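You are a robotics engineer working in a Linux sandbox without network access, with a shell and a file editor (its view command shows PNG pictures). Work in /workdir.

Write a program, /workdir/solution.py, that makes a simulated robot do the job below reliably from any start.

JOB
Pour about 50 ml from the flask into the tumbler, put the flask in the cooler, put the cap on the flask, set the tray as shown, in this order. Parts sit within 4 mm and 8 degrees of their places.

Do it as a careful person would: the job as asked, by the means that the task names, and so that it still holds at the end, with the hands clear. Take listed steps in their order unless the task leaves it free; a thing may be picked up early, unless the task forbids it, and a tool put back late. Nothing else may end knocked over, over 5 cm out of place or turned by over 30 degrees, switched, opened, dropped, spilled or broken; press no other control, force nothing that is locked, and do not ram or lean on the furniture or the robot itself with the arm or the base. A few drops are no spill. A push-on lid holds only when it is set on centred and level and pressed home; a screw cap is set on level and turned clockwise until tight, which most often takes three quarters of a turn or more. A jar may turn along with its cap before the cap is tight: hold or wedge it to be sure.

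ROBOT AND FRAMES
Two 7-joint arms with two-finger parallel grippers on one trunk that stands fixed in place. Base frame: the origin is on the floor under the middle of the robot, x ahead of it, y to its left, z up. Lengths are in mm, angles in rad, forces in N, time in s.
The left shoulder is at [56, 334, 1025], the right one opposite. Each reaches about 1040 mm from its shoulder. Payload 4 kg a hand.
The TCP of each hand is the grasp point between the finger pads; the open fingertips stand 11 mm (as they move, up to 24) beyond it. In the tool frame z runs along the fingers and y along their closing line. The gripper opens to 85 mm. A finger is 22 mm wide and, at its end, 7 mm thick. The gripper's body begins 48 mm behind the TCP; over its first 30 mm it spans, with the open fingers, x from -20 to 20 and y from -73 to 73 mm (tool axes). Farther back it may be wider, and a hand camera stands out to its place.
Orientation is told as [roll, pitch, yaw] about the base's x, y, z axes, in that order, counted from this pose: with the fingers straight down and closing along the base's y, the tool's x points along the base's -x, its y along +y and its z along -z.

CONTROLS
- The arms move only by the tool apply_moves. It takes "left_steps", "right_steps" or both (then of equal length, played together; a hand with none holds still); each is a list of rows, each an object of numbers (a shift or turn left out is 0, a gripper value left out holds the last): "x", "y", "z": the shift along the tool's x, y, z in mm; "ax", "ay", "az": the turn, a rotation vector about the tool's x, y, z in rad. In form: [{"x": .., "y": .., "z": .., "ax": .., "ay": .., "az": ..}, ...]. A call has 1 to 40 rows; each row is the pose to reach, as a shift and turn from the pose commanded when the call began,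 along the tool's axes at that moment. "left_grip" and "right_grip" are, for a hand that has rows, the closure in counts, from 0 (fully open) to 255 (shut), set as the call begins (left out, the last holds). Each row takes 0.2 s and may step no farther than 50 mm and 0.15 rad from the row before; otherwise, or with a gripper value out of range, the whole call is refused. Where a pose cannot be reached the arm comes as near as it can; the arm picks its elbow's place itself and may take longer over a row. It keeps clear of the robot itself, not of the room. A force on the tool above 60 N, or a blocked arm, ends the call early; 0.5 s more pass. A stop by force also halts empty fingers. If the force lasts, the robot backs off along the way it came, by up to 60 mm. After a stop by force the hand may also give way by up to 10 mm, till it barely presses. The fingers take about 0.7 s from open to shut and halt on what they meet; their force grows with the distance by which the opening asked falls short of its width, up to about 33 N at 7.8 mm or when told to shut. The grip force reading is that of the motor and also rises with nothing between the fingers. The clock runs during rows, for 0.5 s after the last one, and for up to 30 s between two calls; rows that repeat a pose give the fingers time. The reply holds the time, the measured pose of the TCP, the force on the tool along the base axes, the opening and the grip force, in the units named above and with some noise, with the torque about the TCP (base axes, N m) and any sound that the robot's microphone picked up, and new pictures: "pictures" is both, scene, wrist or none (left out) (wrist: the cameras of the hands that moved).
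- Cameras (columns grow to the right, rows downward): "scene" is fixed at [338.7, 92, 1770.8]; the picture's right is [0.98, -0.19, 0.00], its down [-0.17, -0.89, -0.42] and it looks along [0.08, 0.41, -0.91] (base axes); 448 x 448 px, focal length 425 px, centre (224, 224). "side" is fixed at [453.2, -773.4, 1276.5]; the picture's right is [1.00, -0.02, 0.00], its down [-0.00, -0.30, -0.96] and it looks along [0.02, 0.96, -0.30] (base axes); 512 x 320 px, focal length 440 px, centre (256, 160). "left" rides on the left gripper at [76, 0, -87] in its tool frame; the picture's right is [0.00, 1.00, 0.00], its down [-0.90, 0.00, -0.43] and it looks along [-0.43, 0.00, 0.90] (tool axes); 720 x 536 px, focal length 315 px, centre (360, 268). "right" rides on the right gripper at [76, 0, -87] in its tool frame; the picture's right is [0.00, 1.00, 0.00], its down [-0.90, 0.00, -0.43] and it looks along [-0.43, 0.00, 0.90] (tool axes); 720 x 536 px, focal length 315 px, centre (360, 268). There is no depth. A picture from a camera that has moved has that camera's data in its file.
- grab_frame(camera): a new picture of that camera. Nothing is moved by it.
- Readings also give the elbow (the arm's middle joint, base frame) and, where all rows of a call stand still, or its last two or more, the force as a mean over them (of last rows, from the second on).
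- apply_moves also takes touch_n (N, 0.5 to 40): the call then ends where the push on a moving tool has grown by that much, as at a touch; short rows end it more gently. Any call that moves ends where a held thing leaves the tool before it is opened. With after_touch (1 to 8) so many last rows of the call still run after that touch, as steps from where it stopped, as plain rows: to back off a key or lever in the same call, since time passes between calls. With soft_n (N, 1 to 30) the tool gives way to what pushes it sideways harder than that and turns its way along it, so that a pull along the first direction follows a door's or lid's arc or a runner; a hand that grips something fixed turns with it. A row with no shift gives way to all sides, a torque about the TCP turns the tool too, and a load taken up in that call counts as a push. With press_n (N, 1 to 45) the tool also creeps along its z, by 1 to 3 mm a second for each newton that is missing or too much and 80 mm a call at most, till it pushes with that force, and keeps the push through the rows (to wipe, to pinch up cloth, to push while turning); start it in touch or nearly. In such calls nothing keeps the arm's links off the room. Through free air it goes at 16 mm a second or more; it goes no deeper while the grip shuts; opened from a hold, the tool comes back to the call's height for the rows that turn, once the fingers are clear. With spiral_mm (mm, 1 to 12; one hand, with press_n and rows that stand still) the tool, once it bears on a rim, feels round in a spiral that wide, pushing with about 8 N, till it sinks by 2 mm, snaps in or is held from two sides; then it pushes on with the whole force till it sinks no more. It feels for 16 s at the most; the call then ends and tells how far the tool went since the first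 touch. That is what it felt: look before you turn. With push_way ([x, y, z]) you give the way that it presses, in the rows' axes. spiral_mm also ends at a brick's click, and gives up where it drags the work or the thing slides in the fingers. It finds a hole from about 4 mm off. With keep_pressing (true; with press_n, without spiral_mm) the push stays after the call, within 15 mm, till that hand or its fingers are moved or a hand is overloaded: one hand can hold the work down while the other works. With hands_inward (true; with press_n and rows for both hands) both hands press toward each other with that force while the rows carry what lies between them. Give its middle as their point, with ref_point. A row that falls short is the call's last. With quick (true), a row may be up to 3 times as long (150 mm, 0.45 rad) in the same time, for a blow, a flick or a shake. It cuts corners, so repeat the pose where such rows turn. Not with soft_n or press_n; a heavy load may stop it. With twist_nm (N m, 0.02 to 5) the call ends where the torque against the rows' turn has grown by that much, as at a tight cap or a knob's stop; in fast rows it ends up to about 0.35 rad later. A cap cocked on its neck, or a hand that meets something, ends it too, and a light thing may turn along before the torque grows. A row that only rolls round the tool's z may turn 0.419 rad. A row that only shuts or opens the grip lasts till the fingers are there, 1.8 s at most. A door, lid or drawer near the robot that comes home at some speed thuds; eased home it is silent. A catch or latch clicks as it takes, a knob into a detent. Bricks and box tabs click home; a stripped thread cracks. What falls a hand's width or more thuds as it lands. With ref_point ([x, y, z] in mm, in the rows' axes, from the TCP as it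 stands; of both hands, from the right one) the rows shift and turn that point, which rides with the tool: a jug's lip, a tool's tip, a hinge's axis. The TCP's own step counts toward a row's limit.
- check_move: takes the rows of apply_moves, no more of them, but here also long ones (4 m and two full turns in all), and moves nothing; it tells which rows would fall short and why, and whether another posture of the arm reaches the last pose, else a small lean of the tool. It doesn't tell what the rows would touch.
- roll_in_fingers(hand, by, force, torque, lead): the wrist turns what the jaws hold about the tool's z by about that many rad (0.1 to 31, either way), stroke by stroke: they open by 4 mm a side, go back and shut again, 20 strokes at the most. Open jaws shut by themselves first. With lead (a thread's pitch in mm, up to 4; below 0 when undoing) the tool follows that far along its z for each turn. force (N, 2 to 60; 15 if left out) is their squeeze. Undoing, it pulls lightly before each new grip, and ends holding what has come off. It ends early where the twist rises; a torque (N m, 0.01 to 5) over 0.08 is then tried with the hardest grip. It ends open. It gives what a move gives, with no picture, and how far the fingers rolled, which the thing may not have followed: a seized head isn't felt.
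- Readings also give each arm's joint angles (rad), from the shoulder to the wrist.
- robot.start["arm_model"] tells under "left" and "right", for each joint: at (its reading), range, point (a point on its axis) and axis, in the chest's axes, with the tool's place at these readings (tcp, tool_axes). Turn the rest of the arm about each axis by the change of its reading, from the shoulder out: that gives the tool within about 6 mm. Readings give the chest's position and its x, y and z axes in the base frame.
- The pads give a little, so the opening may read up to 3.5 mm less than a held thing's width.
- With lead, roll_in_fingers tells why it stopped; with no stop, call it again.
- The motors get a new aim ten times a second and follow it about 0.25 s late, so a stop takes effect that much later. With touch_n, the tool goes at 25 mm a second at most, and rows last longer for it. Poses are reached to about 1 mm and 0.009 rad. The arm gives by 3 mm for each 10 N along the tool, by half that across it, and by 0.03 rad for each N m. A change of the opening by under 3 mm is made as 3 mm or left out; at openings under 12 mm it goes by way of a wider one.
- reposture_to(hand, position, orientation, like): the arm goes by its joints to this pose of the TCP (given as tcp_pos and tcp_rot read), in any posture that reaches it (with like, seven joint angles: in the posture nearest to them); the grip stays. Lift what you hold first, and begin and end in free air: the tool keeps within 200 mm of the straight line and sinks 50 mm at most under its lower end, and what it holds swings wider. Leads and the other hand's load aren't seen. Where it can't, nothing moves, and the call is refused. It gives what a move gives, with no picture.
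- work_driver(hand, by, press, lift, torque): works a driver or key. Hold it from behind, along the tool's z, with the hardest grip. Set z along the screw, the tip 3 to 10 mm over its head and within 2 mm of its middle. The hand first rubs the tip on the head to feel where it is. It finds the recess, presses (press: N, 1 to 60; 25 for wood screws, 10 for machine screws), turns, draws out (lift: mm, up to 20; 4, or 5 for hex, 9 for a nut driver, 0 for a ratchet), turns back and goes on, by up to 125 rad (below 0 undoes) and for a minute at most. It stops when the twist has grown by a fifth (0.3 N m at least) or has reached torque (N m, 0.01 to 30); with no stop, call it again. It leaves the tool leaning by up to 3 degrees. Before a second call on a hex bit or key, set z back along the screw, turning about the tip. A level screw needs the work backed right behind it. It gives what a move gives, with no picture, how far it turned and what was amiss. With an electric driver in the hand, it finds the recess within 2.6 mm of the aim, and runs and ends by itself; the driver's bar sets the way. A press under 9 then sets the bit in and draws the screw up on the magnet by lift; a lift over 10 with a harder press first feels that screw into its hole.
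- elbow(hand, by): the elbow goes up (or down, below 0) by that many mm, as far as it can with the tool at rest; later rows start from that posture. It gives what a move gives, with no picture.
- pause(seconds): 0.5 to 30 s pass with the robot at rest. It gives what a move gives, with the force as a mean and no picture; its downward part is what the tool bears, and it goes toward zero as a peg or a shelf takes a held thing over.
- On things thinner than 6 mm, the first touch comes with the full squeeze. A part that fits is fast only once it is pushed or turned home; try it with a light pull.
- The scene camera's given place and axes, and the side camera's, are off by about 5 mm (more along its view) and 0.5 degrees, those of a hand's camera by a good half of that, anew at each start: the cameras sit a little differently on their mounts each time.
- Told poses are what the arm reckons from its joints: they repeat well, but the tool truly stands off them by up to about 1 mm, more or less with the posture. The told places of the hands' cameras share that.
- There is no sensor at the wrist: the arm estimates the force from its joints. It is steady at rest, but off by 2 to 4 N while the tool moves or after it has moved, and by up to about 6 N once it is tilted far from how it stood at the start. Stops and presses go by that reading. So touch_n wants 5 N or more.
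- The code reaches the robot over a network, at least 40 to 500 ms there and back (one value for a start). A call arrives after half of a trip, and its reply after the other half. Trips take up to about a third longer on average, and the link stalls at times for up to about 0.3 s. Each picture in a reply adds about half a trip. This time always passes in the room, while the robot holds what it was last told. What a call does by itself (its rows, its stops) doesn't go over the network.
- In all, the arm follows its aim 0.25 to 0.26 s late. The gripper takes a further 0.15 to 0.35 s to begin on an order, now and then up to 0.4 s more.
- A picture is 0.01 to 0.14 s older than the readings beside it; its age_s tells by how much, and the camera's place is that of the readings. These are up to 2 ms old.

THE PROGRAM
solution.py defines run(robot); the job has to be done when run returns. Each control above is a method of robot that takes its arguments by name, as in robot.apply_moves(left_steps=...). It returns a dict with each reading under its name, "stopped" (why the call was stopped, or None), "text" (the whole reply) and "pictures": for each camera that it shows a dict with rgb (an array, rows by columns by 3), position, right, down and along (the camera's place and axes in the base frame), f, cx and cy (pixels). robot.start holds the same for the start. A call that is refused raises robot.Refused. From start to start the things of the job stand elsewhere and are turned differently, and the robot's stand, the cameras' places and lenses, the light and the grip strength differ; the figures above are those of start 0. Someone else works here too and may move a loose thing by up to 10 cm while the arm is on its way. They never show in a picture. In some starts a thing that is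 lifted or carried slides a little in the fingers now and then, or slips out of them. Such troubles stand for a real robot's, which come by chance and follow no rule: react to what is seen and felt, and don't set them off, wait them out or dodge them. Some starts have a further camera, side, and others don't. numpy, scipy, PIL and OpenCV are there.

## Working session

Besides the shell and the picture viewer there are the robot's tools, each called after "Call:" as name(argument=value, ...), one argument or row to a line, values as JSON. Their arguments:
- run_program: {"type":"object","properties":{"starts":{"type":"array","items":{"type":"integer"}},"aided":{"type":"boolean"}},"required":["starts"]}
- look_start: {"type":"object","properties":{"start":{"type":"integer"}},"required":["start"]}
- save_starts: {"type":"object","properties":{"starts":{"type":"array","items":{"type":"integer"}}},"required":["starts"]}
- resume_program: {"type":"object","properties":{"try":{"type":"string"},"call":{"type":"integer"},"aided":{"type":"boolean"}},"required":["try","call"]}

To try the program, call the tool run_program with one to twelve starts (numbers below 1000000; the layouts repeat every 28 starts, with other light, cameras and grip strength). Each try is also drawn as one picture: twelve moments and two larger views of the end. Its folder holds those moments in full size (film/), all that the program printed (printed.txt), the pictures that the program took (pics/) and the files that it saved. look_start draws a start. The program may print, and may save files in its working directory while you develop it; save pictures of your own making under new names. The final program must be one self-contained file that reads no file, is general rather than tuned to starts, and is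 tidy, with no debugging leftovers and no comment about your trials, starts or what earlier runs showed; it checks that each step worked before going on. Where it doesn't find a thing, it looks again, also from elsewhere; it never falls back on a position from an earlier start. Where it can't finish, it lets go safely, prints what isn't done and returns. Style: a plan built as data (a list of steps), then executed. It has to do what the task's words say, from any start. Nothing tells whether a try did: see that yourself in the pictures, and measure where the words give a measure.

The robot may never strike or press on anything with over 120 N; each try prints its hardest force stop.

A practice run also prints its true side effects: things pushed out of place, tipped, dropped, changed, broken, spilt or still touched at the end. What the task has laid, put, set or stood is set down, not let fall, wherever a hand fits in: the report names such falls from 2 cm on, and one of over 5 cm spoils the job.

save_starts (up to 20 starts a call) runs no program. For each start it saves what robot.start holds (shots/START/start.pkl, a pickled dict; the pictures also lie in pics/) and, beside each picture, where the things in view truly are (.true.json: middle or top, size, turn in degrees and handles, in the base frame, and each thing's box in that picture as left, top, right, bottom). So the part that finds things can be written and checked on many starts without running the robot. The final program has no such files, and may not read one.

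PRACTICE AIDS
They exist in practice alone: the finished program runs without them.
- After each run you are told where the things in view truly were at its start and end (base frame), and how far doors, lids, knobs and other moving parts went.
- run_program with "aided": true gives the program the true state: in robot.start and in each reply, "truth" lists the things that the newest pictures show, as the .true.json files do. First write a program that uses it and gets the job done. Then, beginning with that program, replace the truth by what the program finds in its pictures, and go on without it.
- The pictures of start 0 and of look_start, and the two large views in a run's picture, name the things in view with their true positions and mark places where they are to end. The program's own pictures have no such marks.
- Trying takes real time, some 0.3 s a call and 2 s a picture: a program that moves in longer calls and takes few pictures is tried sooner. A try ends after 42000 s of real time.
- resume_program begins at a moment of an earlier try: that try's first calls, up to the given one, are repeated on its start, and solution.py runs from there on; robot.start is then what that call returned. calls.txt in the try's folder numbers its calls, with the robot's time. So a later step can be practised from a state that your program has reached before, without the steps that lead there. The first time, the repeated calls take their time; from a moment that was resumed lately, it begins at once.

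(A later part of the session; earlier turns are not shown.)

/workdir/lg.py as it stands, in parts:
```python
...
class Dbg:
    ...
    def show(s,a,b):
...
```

```bash
cd /workdir && python - <<'E'
from lg import *
D=Dbg('027_start10'); D.show(108,125)
print()
D=Dbg('027_start0'); 
for e in D.log[41:165]:
    if e['control']=='check_move' and 'short' in e['tail'][0]: print(e['n'],e['pose'][:3,3].round(),np.round(e['q'],1),e['tail'][0][:150])
D.show(380,400)
E
```

```text
108 r travel/lift_elbow elbow {'hand': 'right', 'by': 163.31120496300127} [ 578.4 -229.2  860.8] w84.8 F[0.0, 0.2, 0.3] 
109 r <genexpr>/can_follow check_move  [ 578.4 -229.2  860.8] w84.8 F[0.0, 0.2, 0.3] 
110 r go/travel  {'right_grip': 2} [ 581.5  -82.8 1036.7] w84.8 F[0.4, -1.2, 0.0] 
111 r review/look view[21]
112 r <genexpr>/can_follow check_move  [ 581.5  -82.8 1036.7] w84.8 F[0.4, -1.2, 0.0] 
113 r go/travel  {'right_grip': 2} [ 565.7  -37.5 1037.1] w84.8 F[-0.9, -0.1, 0.1] 
114 r review/look view[22]
115 r rest/go_home reposture_to {'hand': 'right', 'position': [579.0095585884333, -328.1818930852912, 1081.4092328841348], 'orientation': [0.05534929867124405, 0.11939419937962259, 2.8187054976422576], 'like': [0.019000000000000017, 0.4355, -0.0655, 1.1949999999999998, 0.1265, 1.4245, -0.4165]} [ 578.8 -329.3 1081.6] w84.8 F[0.4, -0.5, -0.3] 
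116 r rest/go_home reposture_to {'hand': 'right', 'position': [456.4571437784917, -545.0345844995074, 1126.2806340591178], 'orientation': [-9.469609197232387e-05, 0.0016785948688000651, 2.6417375692149667], 'like': [-0.5, 0.33, 0.0, 1.2, 0.0, 1.61, 0.0]} [ 456.5 -545.3 1126.2] w84.8 F[-1.4, -0.2, -0.5] 
117 l <genexpr>/can_follow check_move  [ 456.2  544.9 1125.7] w85.1 F[-1.0, 0.6, 0.4] 
118 l go/travel  {'left_grip': 2} [ 586.6   -2.5 1036.2] w85.1 F[-1.7, -0.9, 1.3] 
119 l review/look view[23]
120 l <genexpr>/can_follow check_move  [ 586.6   -2.5 1036.2] w85.1 F[-1.7, -0.9, 1.3] 
121 l go/travel  {'left_grip': 2} [ 577.5  258.3 1003.3] w85.1 F[-0.6, -0.7, -0.1] 
122 l look_aside/look view[24]
123 l <genexpr>/can_follow check_move  [ 577.5  258.3 1003.3] w85.1 F[-0.6, -0.7, -0.1] 
124 l go/travel  {'left_grip': 2} [702.2 239.1 996. ] w85.1 F[-0.9, 0.1, 0.3] 

44 [348. 650. 886.] [-1.2  1.1 -0.2  1.  -0.3  1.9 -0.5] left hand would fall short: row 10, 11, 12, 13, 14, 15, 16, 17 (row 10: joint 6 at its end (1 is at the shoulder); short by 7.0 mm and 0.0 rad; anothe
45 [348. 650. 886.] [-1.2  1.1 -0.2  1.  -0.3  1.9 -0.5] left hand would fall short: row 5, 6, 7 (row 5: joint 6 at its end (1 is at the shoulder); short by 7.0 mm and 0.0 rad; another posture of the arm rea
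46 [348. 650. 886.] [-1.2  1.1 -0.2  1.  -0.3  1.9 -0.5] left hand would fall short: row 10, 11, 12, 13, 14, 15, 16, 17 (row 10: joint 6 at its end (1 is at the shoulder); short by 7.0 mm and 0.0 rad; anothe
47 [348. 650. 886.] [-1.2  1.1 -0.2  1.  -0.3  1.9 -0.5] left hand would fall short: row 5, 6, 7 (row 5: joint 6 at its end (1 is at the shoulder); short by 7.0 mm and 0.0 rad; another posture of the arm rea
48 [348. 650. 886.] [-1.2  1.1 -0.2  1.  -0.3  1.9 -0.5] left hand would fall short: row 10, 11, 12, 13, 14, 15, 16, 17, 18, 19, 20 (row 10: joint 6 at its end (1 is at the shoulder); short by 7.0 mm and 0.0
49 [348. 650. 886.] [-1.2  1.1 -0.2  1.  -0.3  1.9 -0.5] left hand would fall short: row 6, 7, 8 (row 6: joint 6 at its end (1 is at the shoulder); short by 18.0 mm and 0.0 rad; another posture of the arm re
50 [348. 650. 886.] [-1.2  1.1 -0.2  1.  -0.3  1.9 -0.5] left hand would fall short: row 10, 11, 12, 13, 14, 15, 16, 17, 18, 19, 20 (row 10: joint 6 at its end (1 is at the shoulder); short by 7.0 mm and 0.0
51 [348. 650. 886.] [-1.2  1.1 -0.2  1.  -0.3  1.9 -0.5] left hand would fall short: row 6, 7, 8 (row 6: joint 6 at its end (1 is at the shoulder); short by 18.0 mm and 0.0 rad; another posture of the arm re
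52 [348. 650. 886.] [-1.2  1.1 -0.2  1.  -0.3  1.9 -0.5] left hand would fall short: row 10, 11, 12, 13, 14, 15 (row 10: joint 6 at its end (1 is at the shoulder); short by 7.0 mm and 0.0 rad; another postur
53 [348. 650. 886.] [-1.2  1.1 -0.2  1.  -0.3  1.9 -0.5] left hand would fall short: row 5, 6, 7 (row 5: joint 6 at its end (1 is at the shoulder); short by 7.0 mm and 0.0 rad; another posture of the arm rea
54 [348. 650. 886.] [-1.2  1.1 -0.2  1.  -0.3  1.9 -0.5] left hand would fall short: row 10, 11, 12, 13, 14, 15 (row 10: joint 6 at its end (1 is at the shoulder); short by 7.0 mm and 0.0 rad; another postur
55 [348. 650. 886.] [-1.2  1.1 -0.2  1.  -0.3  1.9 -0.5] left hand would fall short: row 5, 6, 7 (row 5: joint 6 at its end (1 is at the shoulder); short by 7.0 mm and 0.0 rad; another posture of the arm rea
56 [348. 650. 886.] [-1.2  1.1 -0.2  1.  -0.3  1.9 -0.5] left hand would fall short: row 10, 11, 12, 13, 14, 15, 16, 17, 18, 19, 20, 21, 22, 23 (row 10: joint 6 at its end (1 is at the shoulder); short by 7.
57 [348. 650. 886.] [-1.2  1.1 -0.2  1.  -0.3  1.9 -0.5] left hand would fall short: row 6, 7, 8 (row 6: joint 6 at its end (1 is at the shoulder); short by 18.0 mm and 0.0 rad; another posture of the arm re
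58 [348. 650. 886.] [-1.2  1.1 -0.2  1.  -0.3  1.9 -0.5] left hand would fall short: row 10, 11, 12, 13, 14, 15, 16, 17, 18, 19, 20, 21, 22, 23 (row 10: joint 6 at its end (1 is at the shoulder); short by 7.
59 [348. 650. 886.] [-1.2  1.1 -0.2  1.  -0.3  1.9 -0.5] left hand would fall short: row 6, 7, 8 (row 6: joint 6 at its end (1 is at the shoulder); short by 18.0 mm and 0.0 rad; another posture of the arm re
60 [348. 650. 886.] [-1.2  1.1 -0.2  1.  -0.3  1.9 -0.5] left hand would fall short: row 10, 11, 12, 13, 14 (row 10: joint 6 at its end (1 is at the shoulder); short by 7.0 mm and 0.0 rad; another posture of
61 [348. 650. 886.] [-1.2  1.1 -0.2  1.  -0.3  1.9 -0.5] left hand would fall short: row 5, 6, 7 (row 5: joint 6 at its end (1 is at the shoulder); short by 7.0 mm and 0.0 rad; another posture of the arm rea
62 [348. 650. 886.] [-1.2  1.1 -0.2  1.  -0.3  1.9 -0.5] left hand would fall short: row 10, 11, 12, 13, 14 (row 10: joint 6 at its end (1 is at the shoulder); short by 7.0 mm and 0.0 rad; another posture of
63 [348. 650. 886.] [-1.2  1.1 -0.2  1.  -0.3  1.9 -0.5] left hand would fall short: row 5, 6, 7 (row 5: joint 6 at its end (1 is at the shoulder); short by 7.0 mm and 0.0 rad; another posture of the arm rea
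64 [348. 650. 886.] [-1.2  1.1 -0.2  1.  -0.3  1.9 -0.5] left hand would fall short: row 6, 7, 8, 9, 10, 11, 12, 13, 14, 15, 16, 17, 18, 19, 20, 21, 22, 23, 24, 25 (row 6: joint 6 at its end (1 is at the sho
65 [348. 650. 886.] [-1.2  1.1 -0.2  1.  -0.3  1.9 -0.5] left hand would fall short: row 6, 7, 8 (row 6: joint 6 at its end (1 is at the shoulder); short by 18.0 mm and 0.0 rad; another posture of the arm re
66 [348. 650. 886.] [-1.2  1.1 -0.2  1.  -0.3  1.9 -0.5] left hand would fall short: row 6, 7, 8, 9, 10, 11, 12, 13, 14, 15, 16, 17, 18, 19, 20, 21, 22, 23, 24, 25 (row 6: joint 6 at its end (1 is at the sho
67 [348. 650. 886.] [-1.2  1.1 -0.2  1.  -0.3  1.9 -0.5] left hand would fall short: row 6, 7, 8 (row 6: joint 6 at its end (1 is at the shoulder); short by 18.0 mm and 0.0 rad; another posture of the arm re
68 [348. 650. 886.] [-1.2  1.1 -0.2  1.  -0.3  1.9 -0.5] left hand would fall short: row 10, 11, 12, 13, 14 (row 10: joint 6 at its end (1 is at the shoulder); short by 11.0 mm and 0.017 rad; another posture
69 [348. 650. 886.] [-1.2  1.1 -0.2  1.  -0.3  1.9 -0.5] left hand would fall short: row 6, 7 (row 6: joint 6 at its end (1 is at the shoulder); short by 23.0 mm and 0.017 rad; another posture of the arm rea
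70 [348. 650. 886.] [-1.2  1.1 -0.2  1.  -0.3  1.9 -0.5] left hand would fall short: row 10, 11, 12, 13, 14 (row 10: joint 6 at its end (1 is at the shoulder); short by 11.0 mm and 0.017 rad; another posture
71 [348. 650. 886.] [-1.2  1.1 -0.2  1.  -0.3  1.9 -0.5] left hand would fall short: row 6, 7 (row 6: joint 6 at its end (1 is at the shoulder); short by 23.0 mm and 0.017 rad; another posture of the arm rea
72 [348. 650. 886.] [-1.2  1.1 -0.2  1.  -0.3  1.9 -0.5] left hand would fall short: row 10, 11, 12, 13, 14 (row 10: joint 6 at its end (1 is at the shoulder); short by 10.0 mm and 0.0 rad; another posture o
73 [348. 650. 886.] [-1.2  1.1 -0.2  1.  -0.3  1.9 -0.5] left hand would fall short: row 6, 7 (row 6: joint 6 at its end (1 is at the shoulder); short by 21.0 mm and 0.0 rad; another posture of the arm reach
74 [348. 650. 886.] [-1.2  1.1 -0.2  1.  -0.3  1.9 -0.5] left hand would fall short: row 10, 11, 12, 13, 14 (row 10: joint 6 at its end (1 is at the shoulder); short by 10.0 mm and 0.0 rad; another posture o
75 [348. 650. 886.] [-1.2  1.1 -0.2  1.  -0.3  1.9 -0.5] left hand would fall short: row 6, 7 (row 6: joint 6 at its end (1 is at the shoulder); short by 21.0 mm and 0.0 rad; another posture of the arm reach
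76 [348. 650. 886.] [-1.2  1.1 -0.2  1.  -0.3  1.9 -0.5] left hand would fall short: row 10, 11, 12, 13, 14, 15 (row 10: joint 6 at its end (1 is at the shoulder); short by 11.0 mm and 0.017 rad; another pos
77 [348. 650. 886.] [-1.2  1.1 -0.2  1.  -0.3  1.9 -0.5] left hand would fall short: row 6, 7, 8 (row 6: joint 6 at its end (1 is at the shoulder); short by 23.0 mm and 0.017 rad; another posture of the arm 
78 [348. 650. 886.] [-1.2  1.1 -0.2  1.  -0.3  1.9 -0.5] left hand would fall short: row 10, 11, 12, 13, 14, 15 (row 10: joint 6 at its end (1 is at the shoulder); short by 11.0 mm and 0.017 rad; another pos
79 [348. 650. 886.] [-1.2  1.1 -0.2  1.  -0.3  1.9 -0.5] left hand would fall short: row 6, 7, 8 (row 6: joint 6 at its end (1 is at the shoulder); short by 23.0 mm and 0.017 rad; another posture of the arm 
80 [348. 650. 886.] [-1.2  1.1 -0.2  1.  -0.3  1.9 -0.5] left hand would fall short: row 10, 11, 12, 13, 14 (row 10: joint 6 at its end (1 is at the shoulder); short by 11.0 mm and 0.017 rad; another posture
81 [348. 650. 886.] [-1.2  1.1 -0.2  1.  -0.3  1.9 -0.5] left hand would fall short: row 5, 6, 7 (row 5: joint 6 at its end (1 is at the shoulder); short by 11.0 mm and 0.017 rad; another posture of the arm 
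82 [348. 650. 886.] [-1.2  1.1 -0.2  1.  -0.3  1.9 -0.5] left hand would fall short: row 10, 11, 12, 13, 14 (row 10: joint 6 at its end (1 is at the shoulder); short by 11.0 mm and 0.017 rad; another posture
83 [348. 650. 886.] [-1.2  1.1 -0.2  1.  -0.3  1.9 -0.5] left hand would fall short: row 5, 6, 7 (row 5: joint 6 at its end (1 is at the shoulder); short by 11.0 mm and 0.017 rad; another posture of the arm 
84 [348. 650. 886.] [-1.2  1.1 -0.2  1.  -0.3  1.9 -0.5] left hand would fall short: row 10, 11, 12, 13, 14, 15 (row 10: joint 6 at its end (1 is at the shoulder); short by 11.0 mm and 0.017 rad; another pos
85 [348. 650. 886.] [-1.2  1.1 -0.2  1.  -0.3  1.9 -0.5] left hand would fall short: row 6, 7, 8 (row 6: joint 6 at its end (1 is at the shoulder); short by 23.0 mm and 0.017 rad; another posture of the arm 
86 [348. 650. 886.] [-1.2  1.1 -0.2  1.  -0.3  1.9 -0.5] left hand would fall short: row 10, 11, 12, 13, 14, 15 (row 10: joint 6 at its end (1 is at the shoulder); short by 11.0 mm and 0.017 rad; another pos
87 [348. 650. 886.] [-1.2  1.1 -0.2  1.  -0.3  1.9 -0.5] left hand would fall short: row 6, 7, 8 (row 6: joint 6 at its end (1 is at the shoulder); short by 23.0 mm and 0.017 rad; another posture of the arm 
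88 [348. 650. 886.] [-1.2  1.1 -0.2  1.  -0.3  1.9 -0.5] left hand would fall short: row 10, 11, 12, 13, 14 (row 10: joint 6 at its end (1 is at the shoulder); short by 10.0 mm and 0.0 rad; another posture o
89 [348. 650. 886.] [-1.2  1.1 -0.2  1.  -0.3  1.9 -0.5] left hand would fall short: row 5, 6, 7 (row 5: joint 6 at its end (1 is at the shoulder); short by 10.0 mm and 0.0 rad; another posture of the arm re
90 [348. 650. 886.] [-1.2  1.1 -0.2  1.  -0.3  1.9 -0.5] left hand would fall short: row 10, 11, 12, 13, 14 (row 10: joint 6 at its end (1 is at the shoulder); short by 10.0 mm and 0.0 rad; another posture o
91 [348. 650. 886.] [-1.2  1.1 -0.2  1.  -0.3  1.9 -0.5] left hand would fall short: row 5, 6, 7 (row 5: joint 6 at its end (1 is at the shoulder); short by 10.0 mm and 0.0 rad; another posture of the arm re
92 [348. 650. 886.] [-1.2  1.1 -0.2  1.  -0.3  1.9 -0.5] left hand would fall short: row 10, 11 (row 10: joint 6 at its end (1 is at the shoulder); short by 10.0 mm and 0.0 rad; another posture of the arm re
93 [348. 650. 886.] [-1.2  1.1 -0.2  1.  -0.3  1.9 -0.5] left hand would fall short: row 5 (row 5: joint 6 at its end (1 is at the shoulder); short by 10.0 mm and 0.0 rad; another posture of the arm reaches 
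94 [348. 650. 886.] [-1.2  1.1 -0.2  1.  -0.3  1.9 -0.5] left hand would fall short: row 10, 11 (row 10: joint 6 at its end (1 is at the shoulder); short by 10.0 mm and 0.0 rad; another posture of the arm re
95 [348. 650. 886.] [-1.2  1.1 -0.2  1.  -0.3  1.9 -0.5] left hand would fall short: row 5 (row 5: joint 6 at its end (1 is at the shoulder); short by 10.0 mm and 0.0 rad; another posture of the arm reaches 
96 [348. 650. 886.] [-1.2  1.1 -0.2  1.  -0.3  1.9 -0.5] left hand would fall short: row 10, 11, 12, 13, 14, 15, 16, 17 (row 10: joint 6 at its end (1 is at the shoulder); short by 11.0 mm and 0.017 rad; ano
97 [348. 650. 886.] [-1.2  1.1 -0.2  1.  -0.3  1.9 -0.5] left hand would fall short: row 5, 6, 7 (row 5: joint 6 at its end (1 is at the shoulder); short by 11.0 mm and 0.017 rad; another posture of the arm 
98 [348. 650. 886.] [-1.2  1.1 -0.2  1.  -0.3  1.9 -0.5] left hand would fall short: row 10, 11, 12, 13, 14, 15, 16, 17 (row 10: joint 6 at its end (1 is at the shoulder); short by 11.0 mm and 0.017 rad; ano
99 [348. 650. 886.] [-1.2  1.1 -0.2  1.  -0.3  1.9 -0.5] left hand would fall short: row 5, 6, 7 (row 5: joint 6 at its end (1 is at the shoulder); short by 11.0 mm and 0.017 rad; another posture of the arm 
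100 [348. 650. 886.] [-1.2  1.1 -0.2  1.  -0.3  1.9 -0.5] left hand would fall short: row 10, 11, 12, 13, 14 (row 10: joint 6 at its end (1 is at the shoulder); short by 10.0 mm and 0.0 rad; another posture o
101 [348. 650. 886.] [-1.2  1.1 -0.2  1.  -0.3  1.9 -0.5] left hand would fall short: row 6, 7 (row 6: joint 6 at its end (1 is at the shoulder); short by 21.0 mm and 0.0 rad; another posture of the arm reach
102 [348. 650. 886.] [-1.2  1.1 -0.2  1.  -0.3  1.9 -0.5] left hand would fall short: row 10, 11, 12, 13, 14 (row 10: joint 6 at its end (1 is at the shoulder); short by 10.0 mm and 0.0 rad; another posture o
103 [348. 650. 886.] [-1.2  1.1 -0.2  1.  -0.3  1.9 -0.5] left hand would fall short: row 6, 7 (row 6: joint 6 at its end (1 is at the shoulder); short by 21.0 mm and 0.0 rad; another posture of the arm reach
104 [348. 650. 886.] [-1.2  1.1 -0.2  1.  -0.3  1.9 -0.5] left hand would fall short: row 10, 11, 12, 13, 14 (row 10: joint 6 at its end (1 is at the shoulder); short by 11.0 mm and 0.017 rad; another posture
105 [348. 650. 886.] [-1.2  1.1 -0.2  1.  -0.3  1.9 -0.5] left hand would fall short: row 5, 6, 7 (row 5: joint 6 at its end (1 is at the shoulder); short by 11.0 mm and 0.017 rad; another posture of the arm 
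106 [348. 650. 886.] [-1.2  1.1 -0.2  1.  -0.3  1.9 -0.5] left hand would fall short: row 10, 11, 12, 13, 14 (row 10: joint 6 at its end (1 is at the shoulder); short by 11.0 mm and 0.017 rad; another posture
107 [348. 650. 886.] [-1.2  1.1 -0.2  1.  -0.3  1.9 -0.5] left hand would fall short: row 5, 6, 7 (row 5: joint 6 at its end (1 is at the shoulder); short by 11.0 mm and 0.017 rad; another posture of the arm 
108 [348. 650. 886.] [-1.2  1.1 -0.2  1.  -0.3  1.9 -0.5] left hand would fall short: row 10, 11, 12, 13, 14, 15, 16, 17, 18, 19 (row 10: joint 6 at its end (1 is at the shoulder); short by 11.0 mm and 0.017 
109 [348. 650. 886.] [-1.2  1.1 -0.2  1.  -0.3  1.9 -0.5] left hand would fall short: row 5, 6, 7 (row 5: joint 6 at its end (1 is at the shoulder); short by 11.0 mm and 0.017 rad; another posture of the arm 
110 [348. 650. 886.] [-1.2  1.1 -0.2  1.  -0.3  1.9 -0.5] left hand would fall short: row 10, 11, 12, 13, 14, 15, 16, 17, 18, 19 (row 10: joint 6 at its end (1 is at the shoulder); short by 11.0 mm and 0.017 
111 [348. 650. 886.] [-1.2  1.1 -0.2  1.  -0.3  1.9 -0.5] left hand would fall short: row 5, 6, 7 (row 5: joint 6 at its end (1 is at the shoulder); short by 11.0 mm and 0.017 rad; another posture of the arm 
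380 l travel/lift_elbow elbow {'hand': 'left', 'by': 32.19985226105132} [189.4 834.  879.2] w84.8 F[-0.3, -0.7, -0.3] 
381 l <genexpr>/can_follow check_move  [189.4 834.  879.2] w84.8 F[-0.3, -0.7, -0.3] 
382 l rest/travel   [167.1 813.8 950.8] w84.8 F[-0.3, -1.9, -0.4] 
383 l <genexpr>/can_follow check_move  [167.1 813.8 950.8] w84.8 F[-0.3, -1.9, -0.4] 
384 l rest/travel   [ 145.4  793.1 1010.5] w84.8 F[-0.3, -1.9, -0.1] 
385 l rest/go_home reposture_to {'hand': 'left', 'position': [381.52337011537657, 769.4998718231232, 1028.756548201146], 'orientation': [-0.5196772650871502, 0.48997458080073075, 2.7541325992961103], 'like': [-1.216, 0.2605, -0.056, 1.8655, 2.36, -0.581, -1.148]} [ 381.7  769.6 1028.5] w84.8 F[-0.6, -1.1, -1.1] 
386 l rest/go_home reposture_to {'hand': 'left', 'position': [569.6899420887872, 607.7463513025198, 1128.3155780304057], 'orientation': [-1.012300323943876, 0.3080609360665998, 2.258104002190112], 'like': [-0.5, 0.1, 0.0, 2.0, 2.36, 0.0, -1.148]} [ 569.6  608.1 1128.6] w84.8 F[-2.5, -1.2, -1.4] 
387 l rest/go_home reposture_to {'hand': 'left', 'position': [569.8194971906885, 607.3799931563533, 1128.2095988315555], 'orientation': [-0.7720157977731923, 0.7888571721641946, 2.700603372949481], 'like': [-0.5, 0.1, 0.0, 2.0, 1.18, 0.0, -0.574]} [ 570.3  607.3 1128. ] w84.8 F[-1.6, -1.1, 0.1] 
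388 l rest/go_home reposture_to {'hand': 'left', 'position': [570.0738408440636, 607.2287278270258, 1128.4671641528641], 'orientation': [0.00012042790289523708, 1.0416133793254736, -2.641366190396787], 'like': [-0.5, 0.1, 0.0, 2.0, 0.0, 0.0, -0.0]} [ 570.3  607.2 1128.4] w84.8 F[-1.4, -1.9, -0.3] 
389 l rest/go_home reposture_to {'hand': 'left', 'position': [542.4292834067911, 592.1162856224239, 1091.4676128787014], 'orientation': [3.6699555997721234e-05, 0.5216112806940276, -2.6414795255947072], 'like': [-0.5, 0.21500000000000002, 0.0, 1.6, 0.0, 0.805, 0.0]} [ 542.7  592.4 1091.4] w84.8 F[-1.4, -1.9, 0.7] 
390 l rest/go_home reposture_to {'hand': 'left', 'position': [456.36837292741507, 545.0952650137319, 1126.113810537063], 'orientation': [3.4987481214443505e-06, 0.0016091781263785077, -2.641523456858643], 'like': [-0.5, 0.33, 0.0, 1.2, 0.0, 1.61, 0.0]} [ 456.2  545.1 1125.9] w84.8 F[-1.5, 0.6, -2.6] 
391 l <genexpr>/can_follow check_move  [ 456.2  545.1 1125.9] w84.8 F[-1.5, 0.6, -2.6] 
392 l go/travel  {'left_grip': 49} [310.9 858.2 807.5] w68.8 F[-0.9, 0.0, 0.6] 
393 l fetch/take view[72] lid 0.80 [ 0.15 -0.63  0.21] 0.5d
394 l take/move   [311.  856.8 807.7] w68.8 F[-0.1, -0.5, -0.2] 
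395 l take/move  {'touch_n': 8} [310.8 857.1 778.5] w68.8 F[0.1, 1.1, 0.1] 
396 l take/close_on view[73] lid 0.77 [-0.18  0.14  0.31] 0.2d
397 l close_on/grip  {'left_grip': 254} [310.6 857.5 778.8] w56.8 F[0.7, 0.0, 0.0] 
398 l rise/move   [310.8 857.6 797.1] w56.8 F[-0.3, -0.8, 0.2] 
399 l close_on/watch view[74] lid 0.74 [ 0.11  0.08 -0.12] 0.3d lid 0.74 [ 0.05  0.14 -0.07] 0.4d lid 0.64 [-3.61  6.36 -2.15] 1.9d
```

View /workdir/runs/027_start14/film.png

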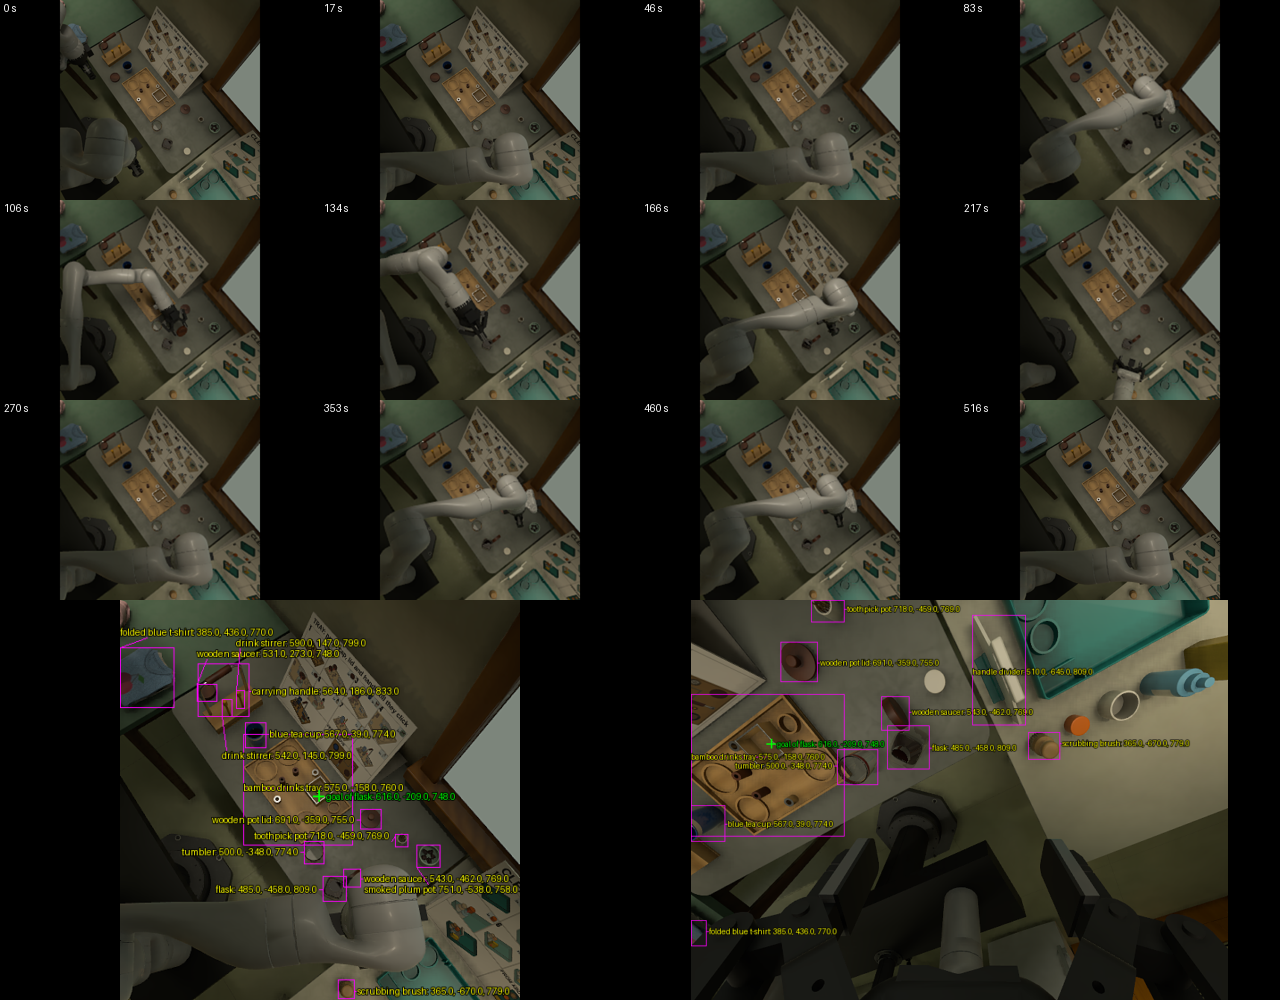

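```bash
cd /workdir && cat src/*.py > solution.py && cp solution.py final_028.py && awk 'length>120' solution.py | wc -l && python -m pyflakes solution.py 2>/dev/null; python -c "import solution; print(len(solution.PLAN))"
```

```text
0
14
```

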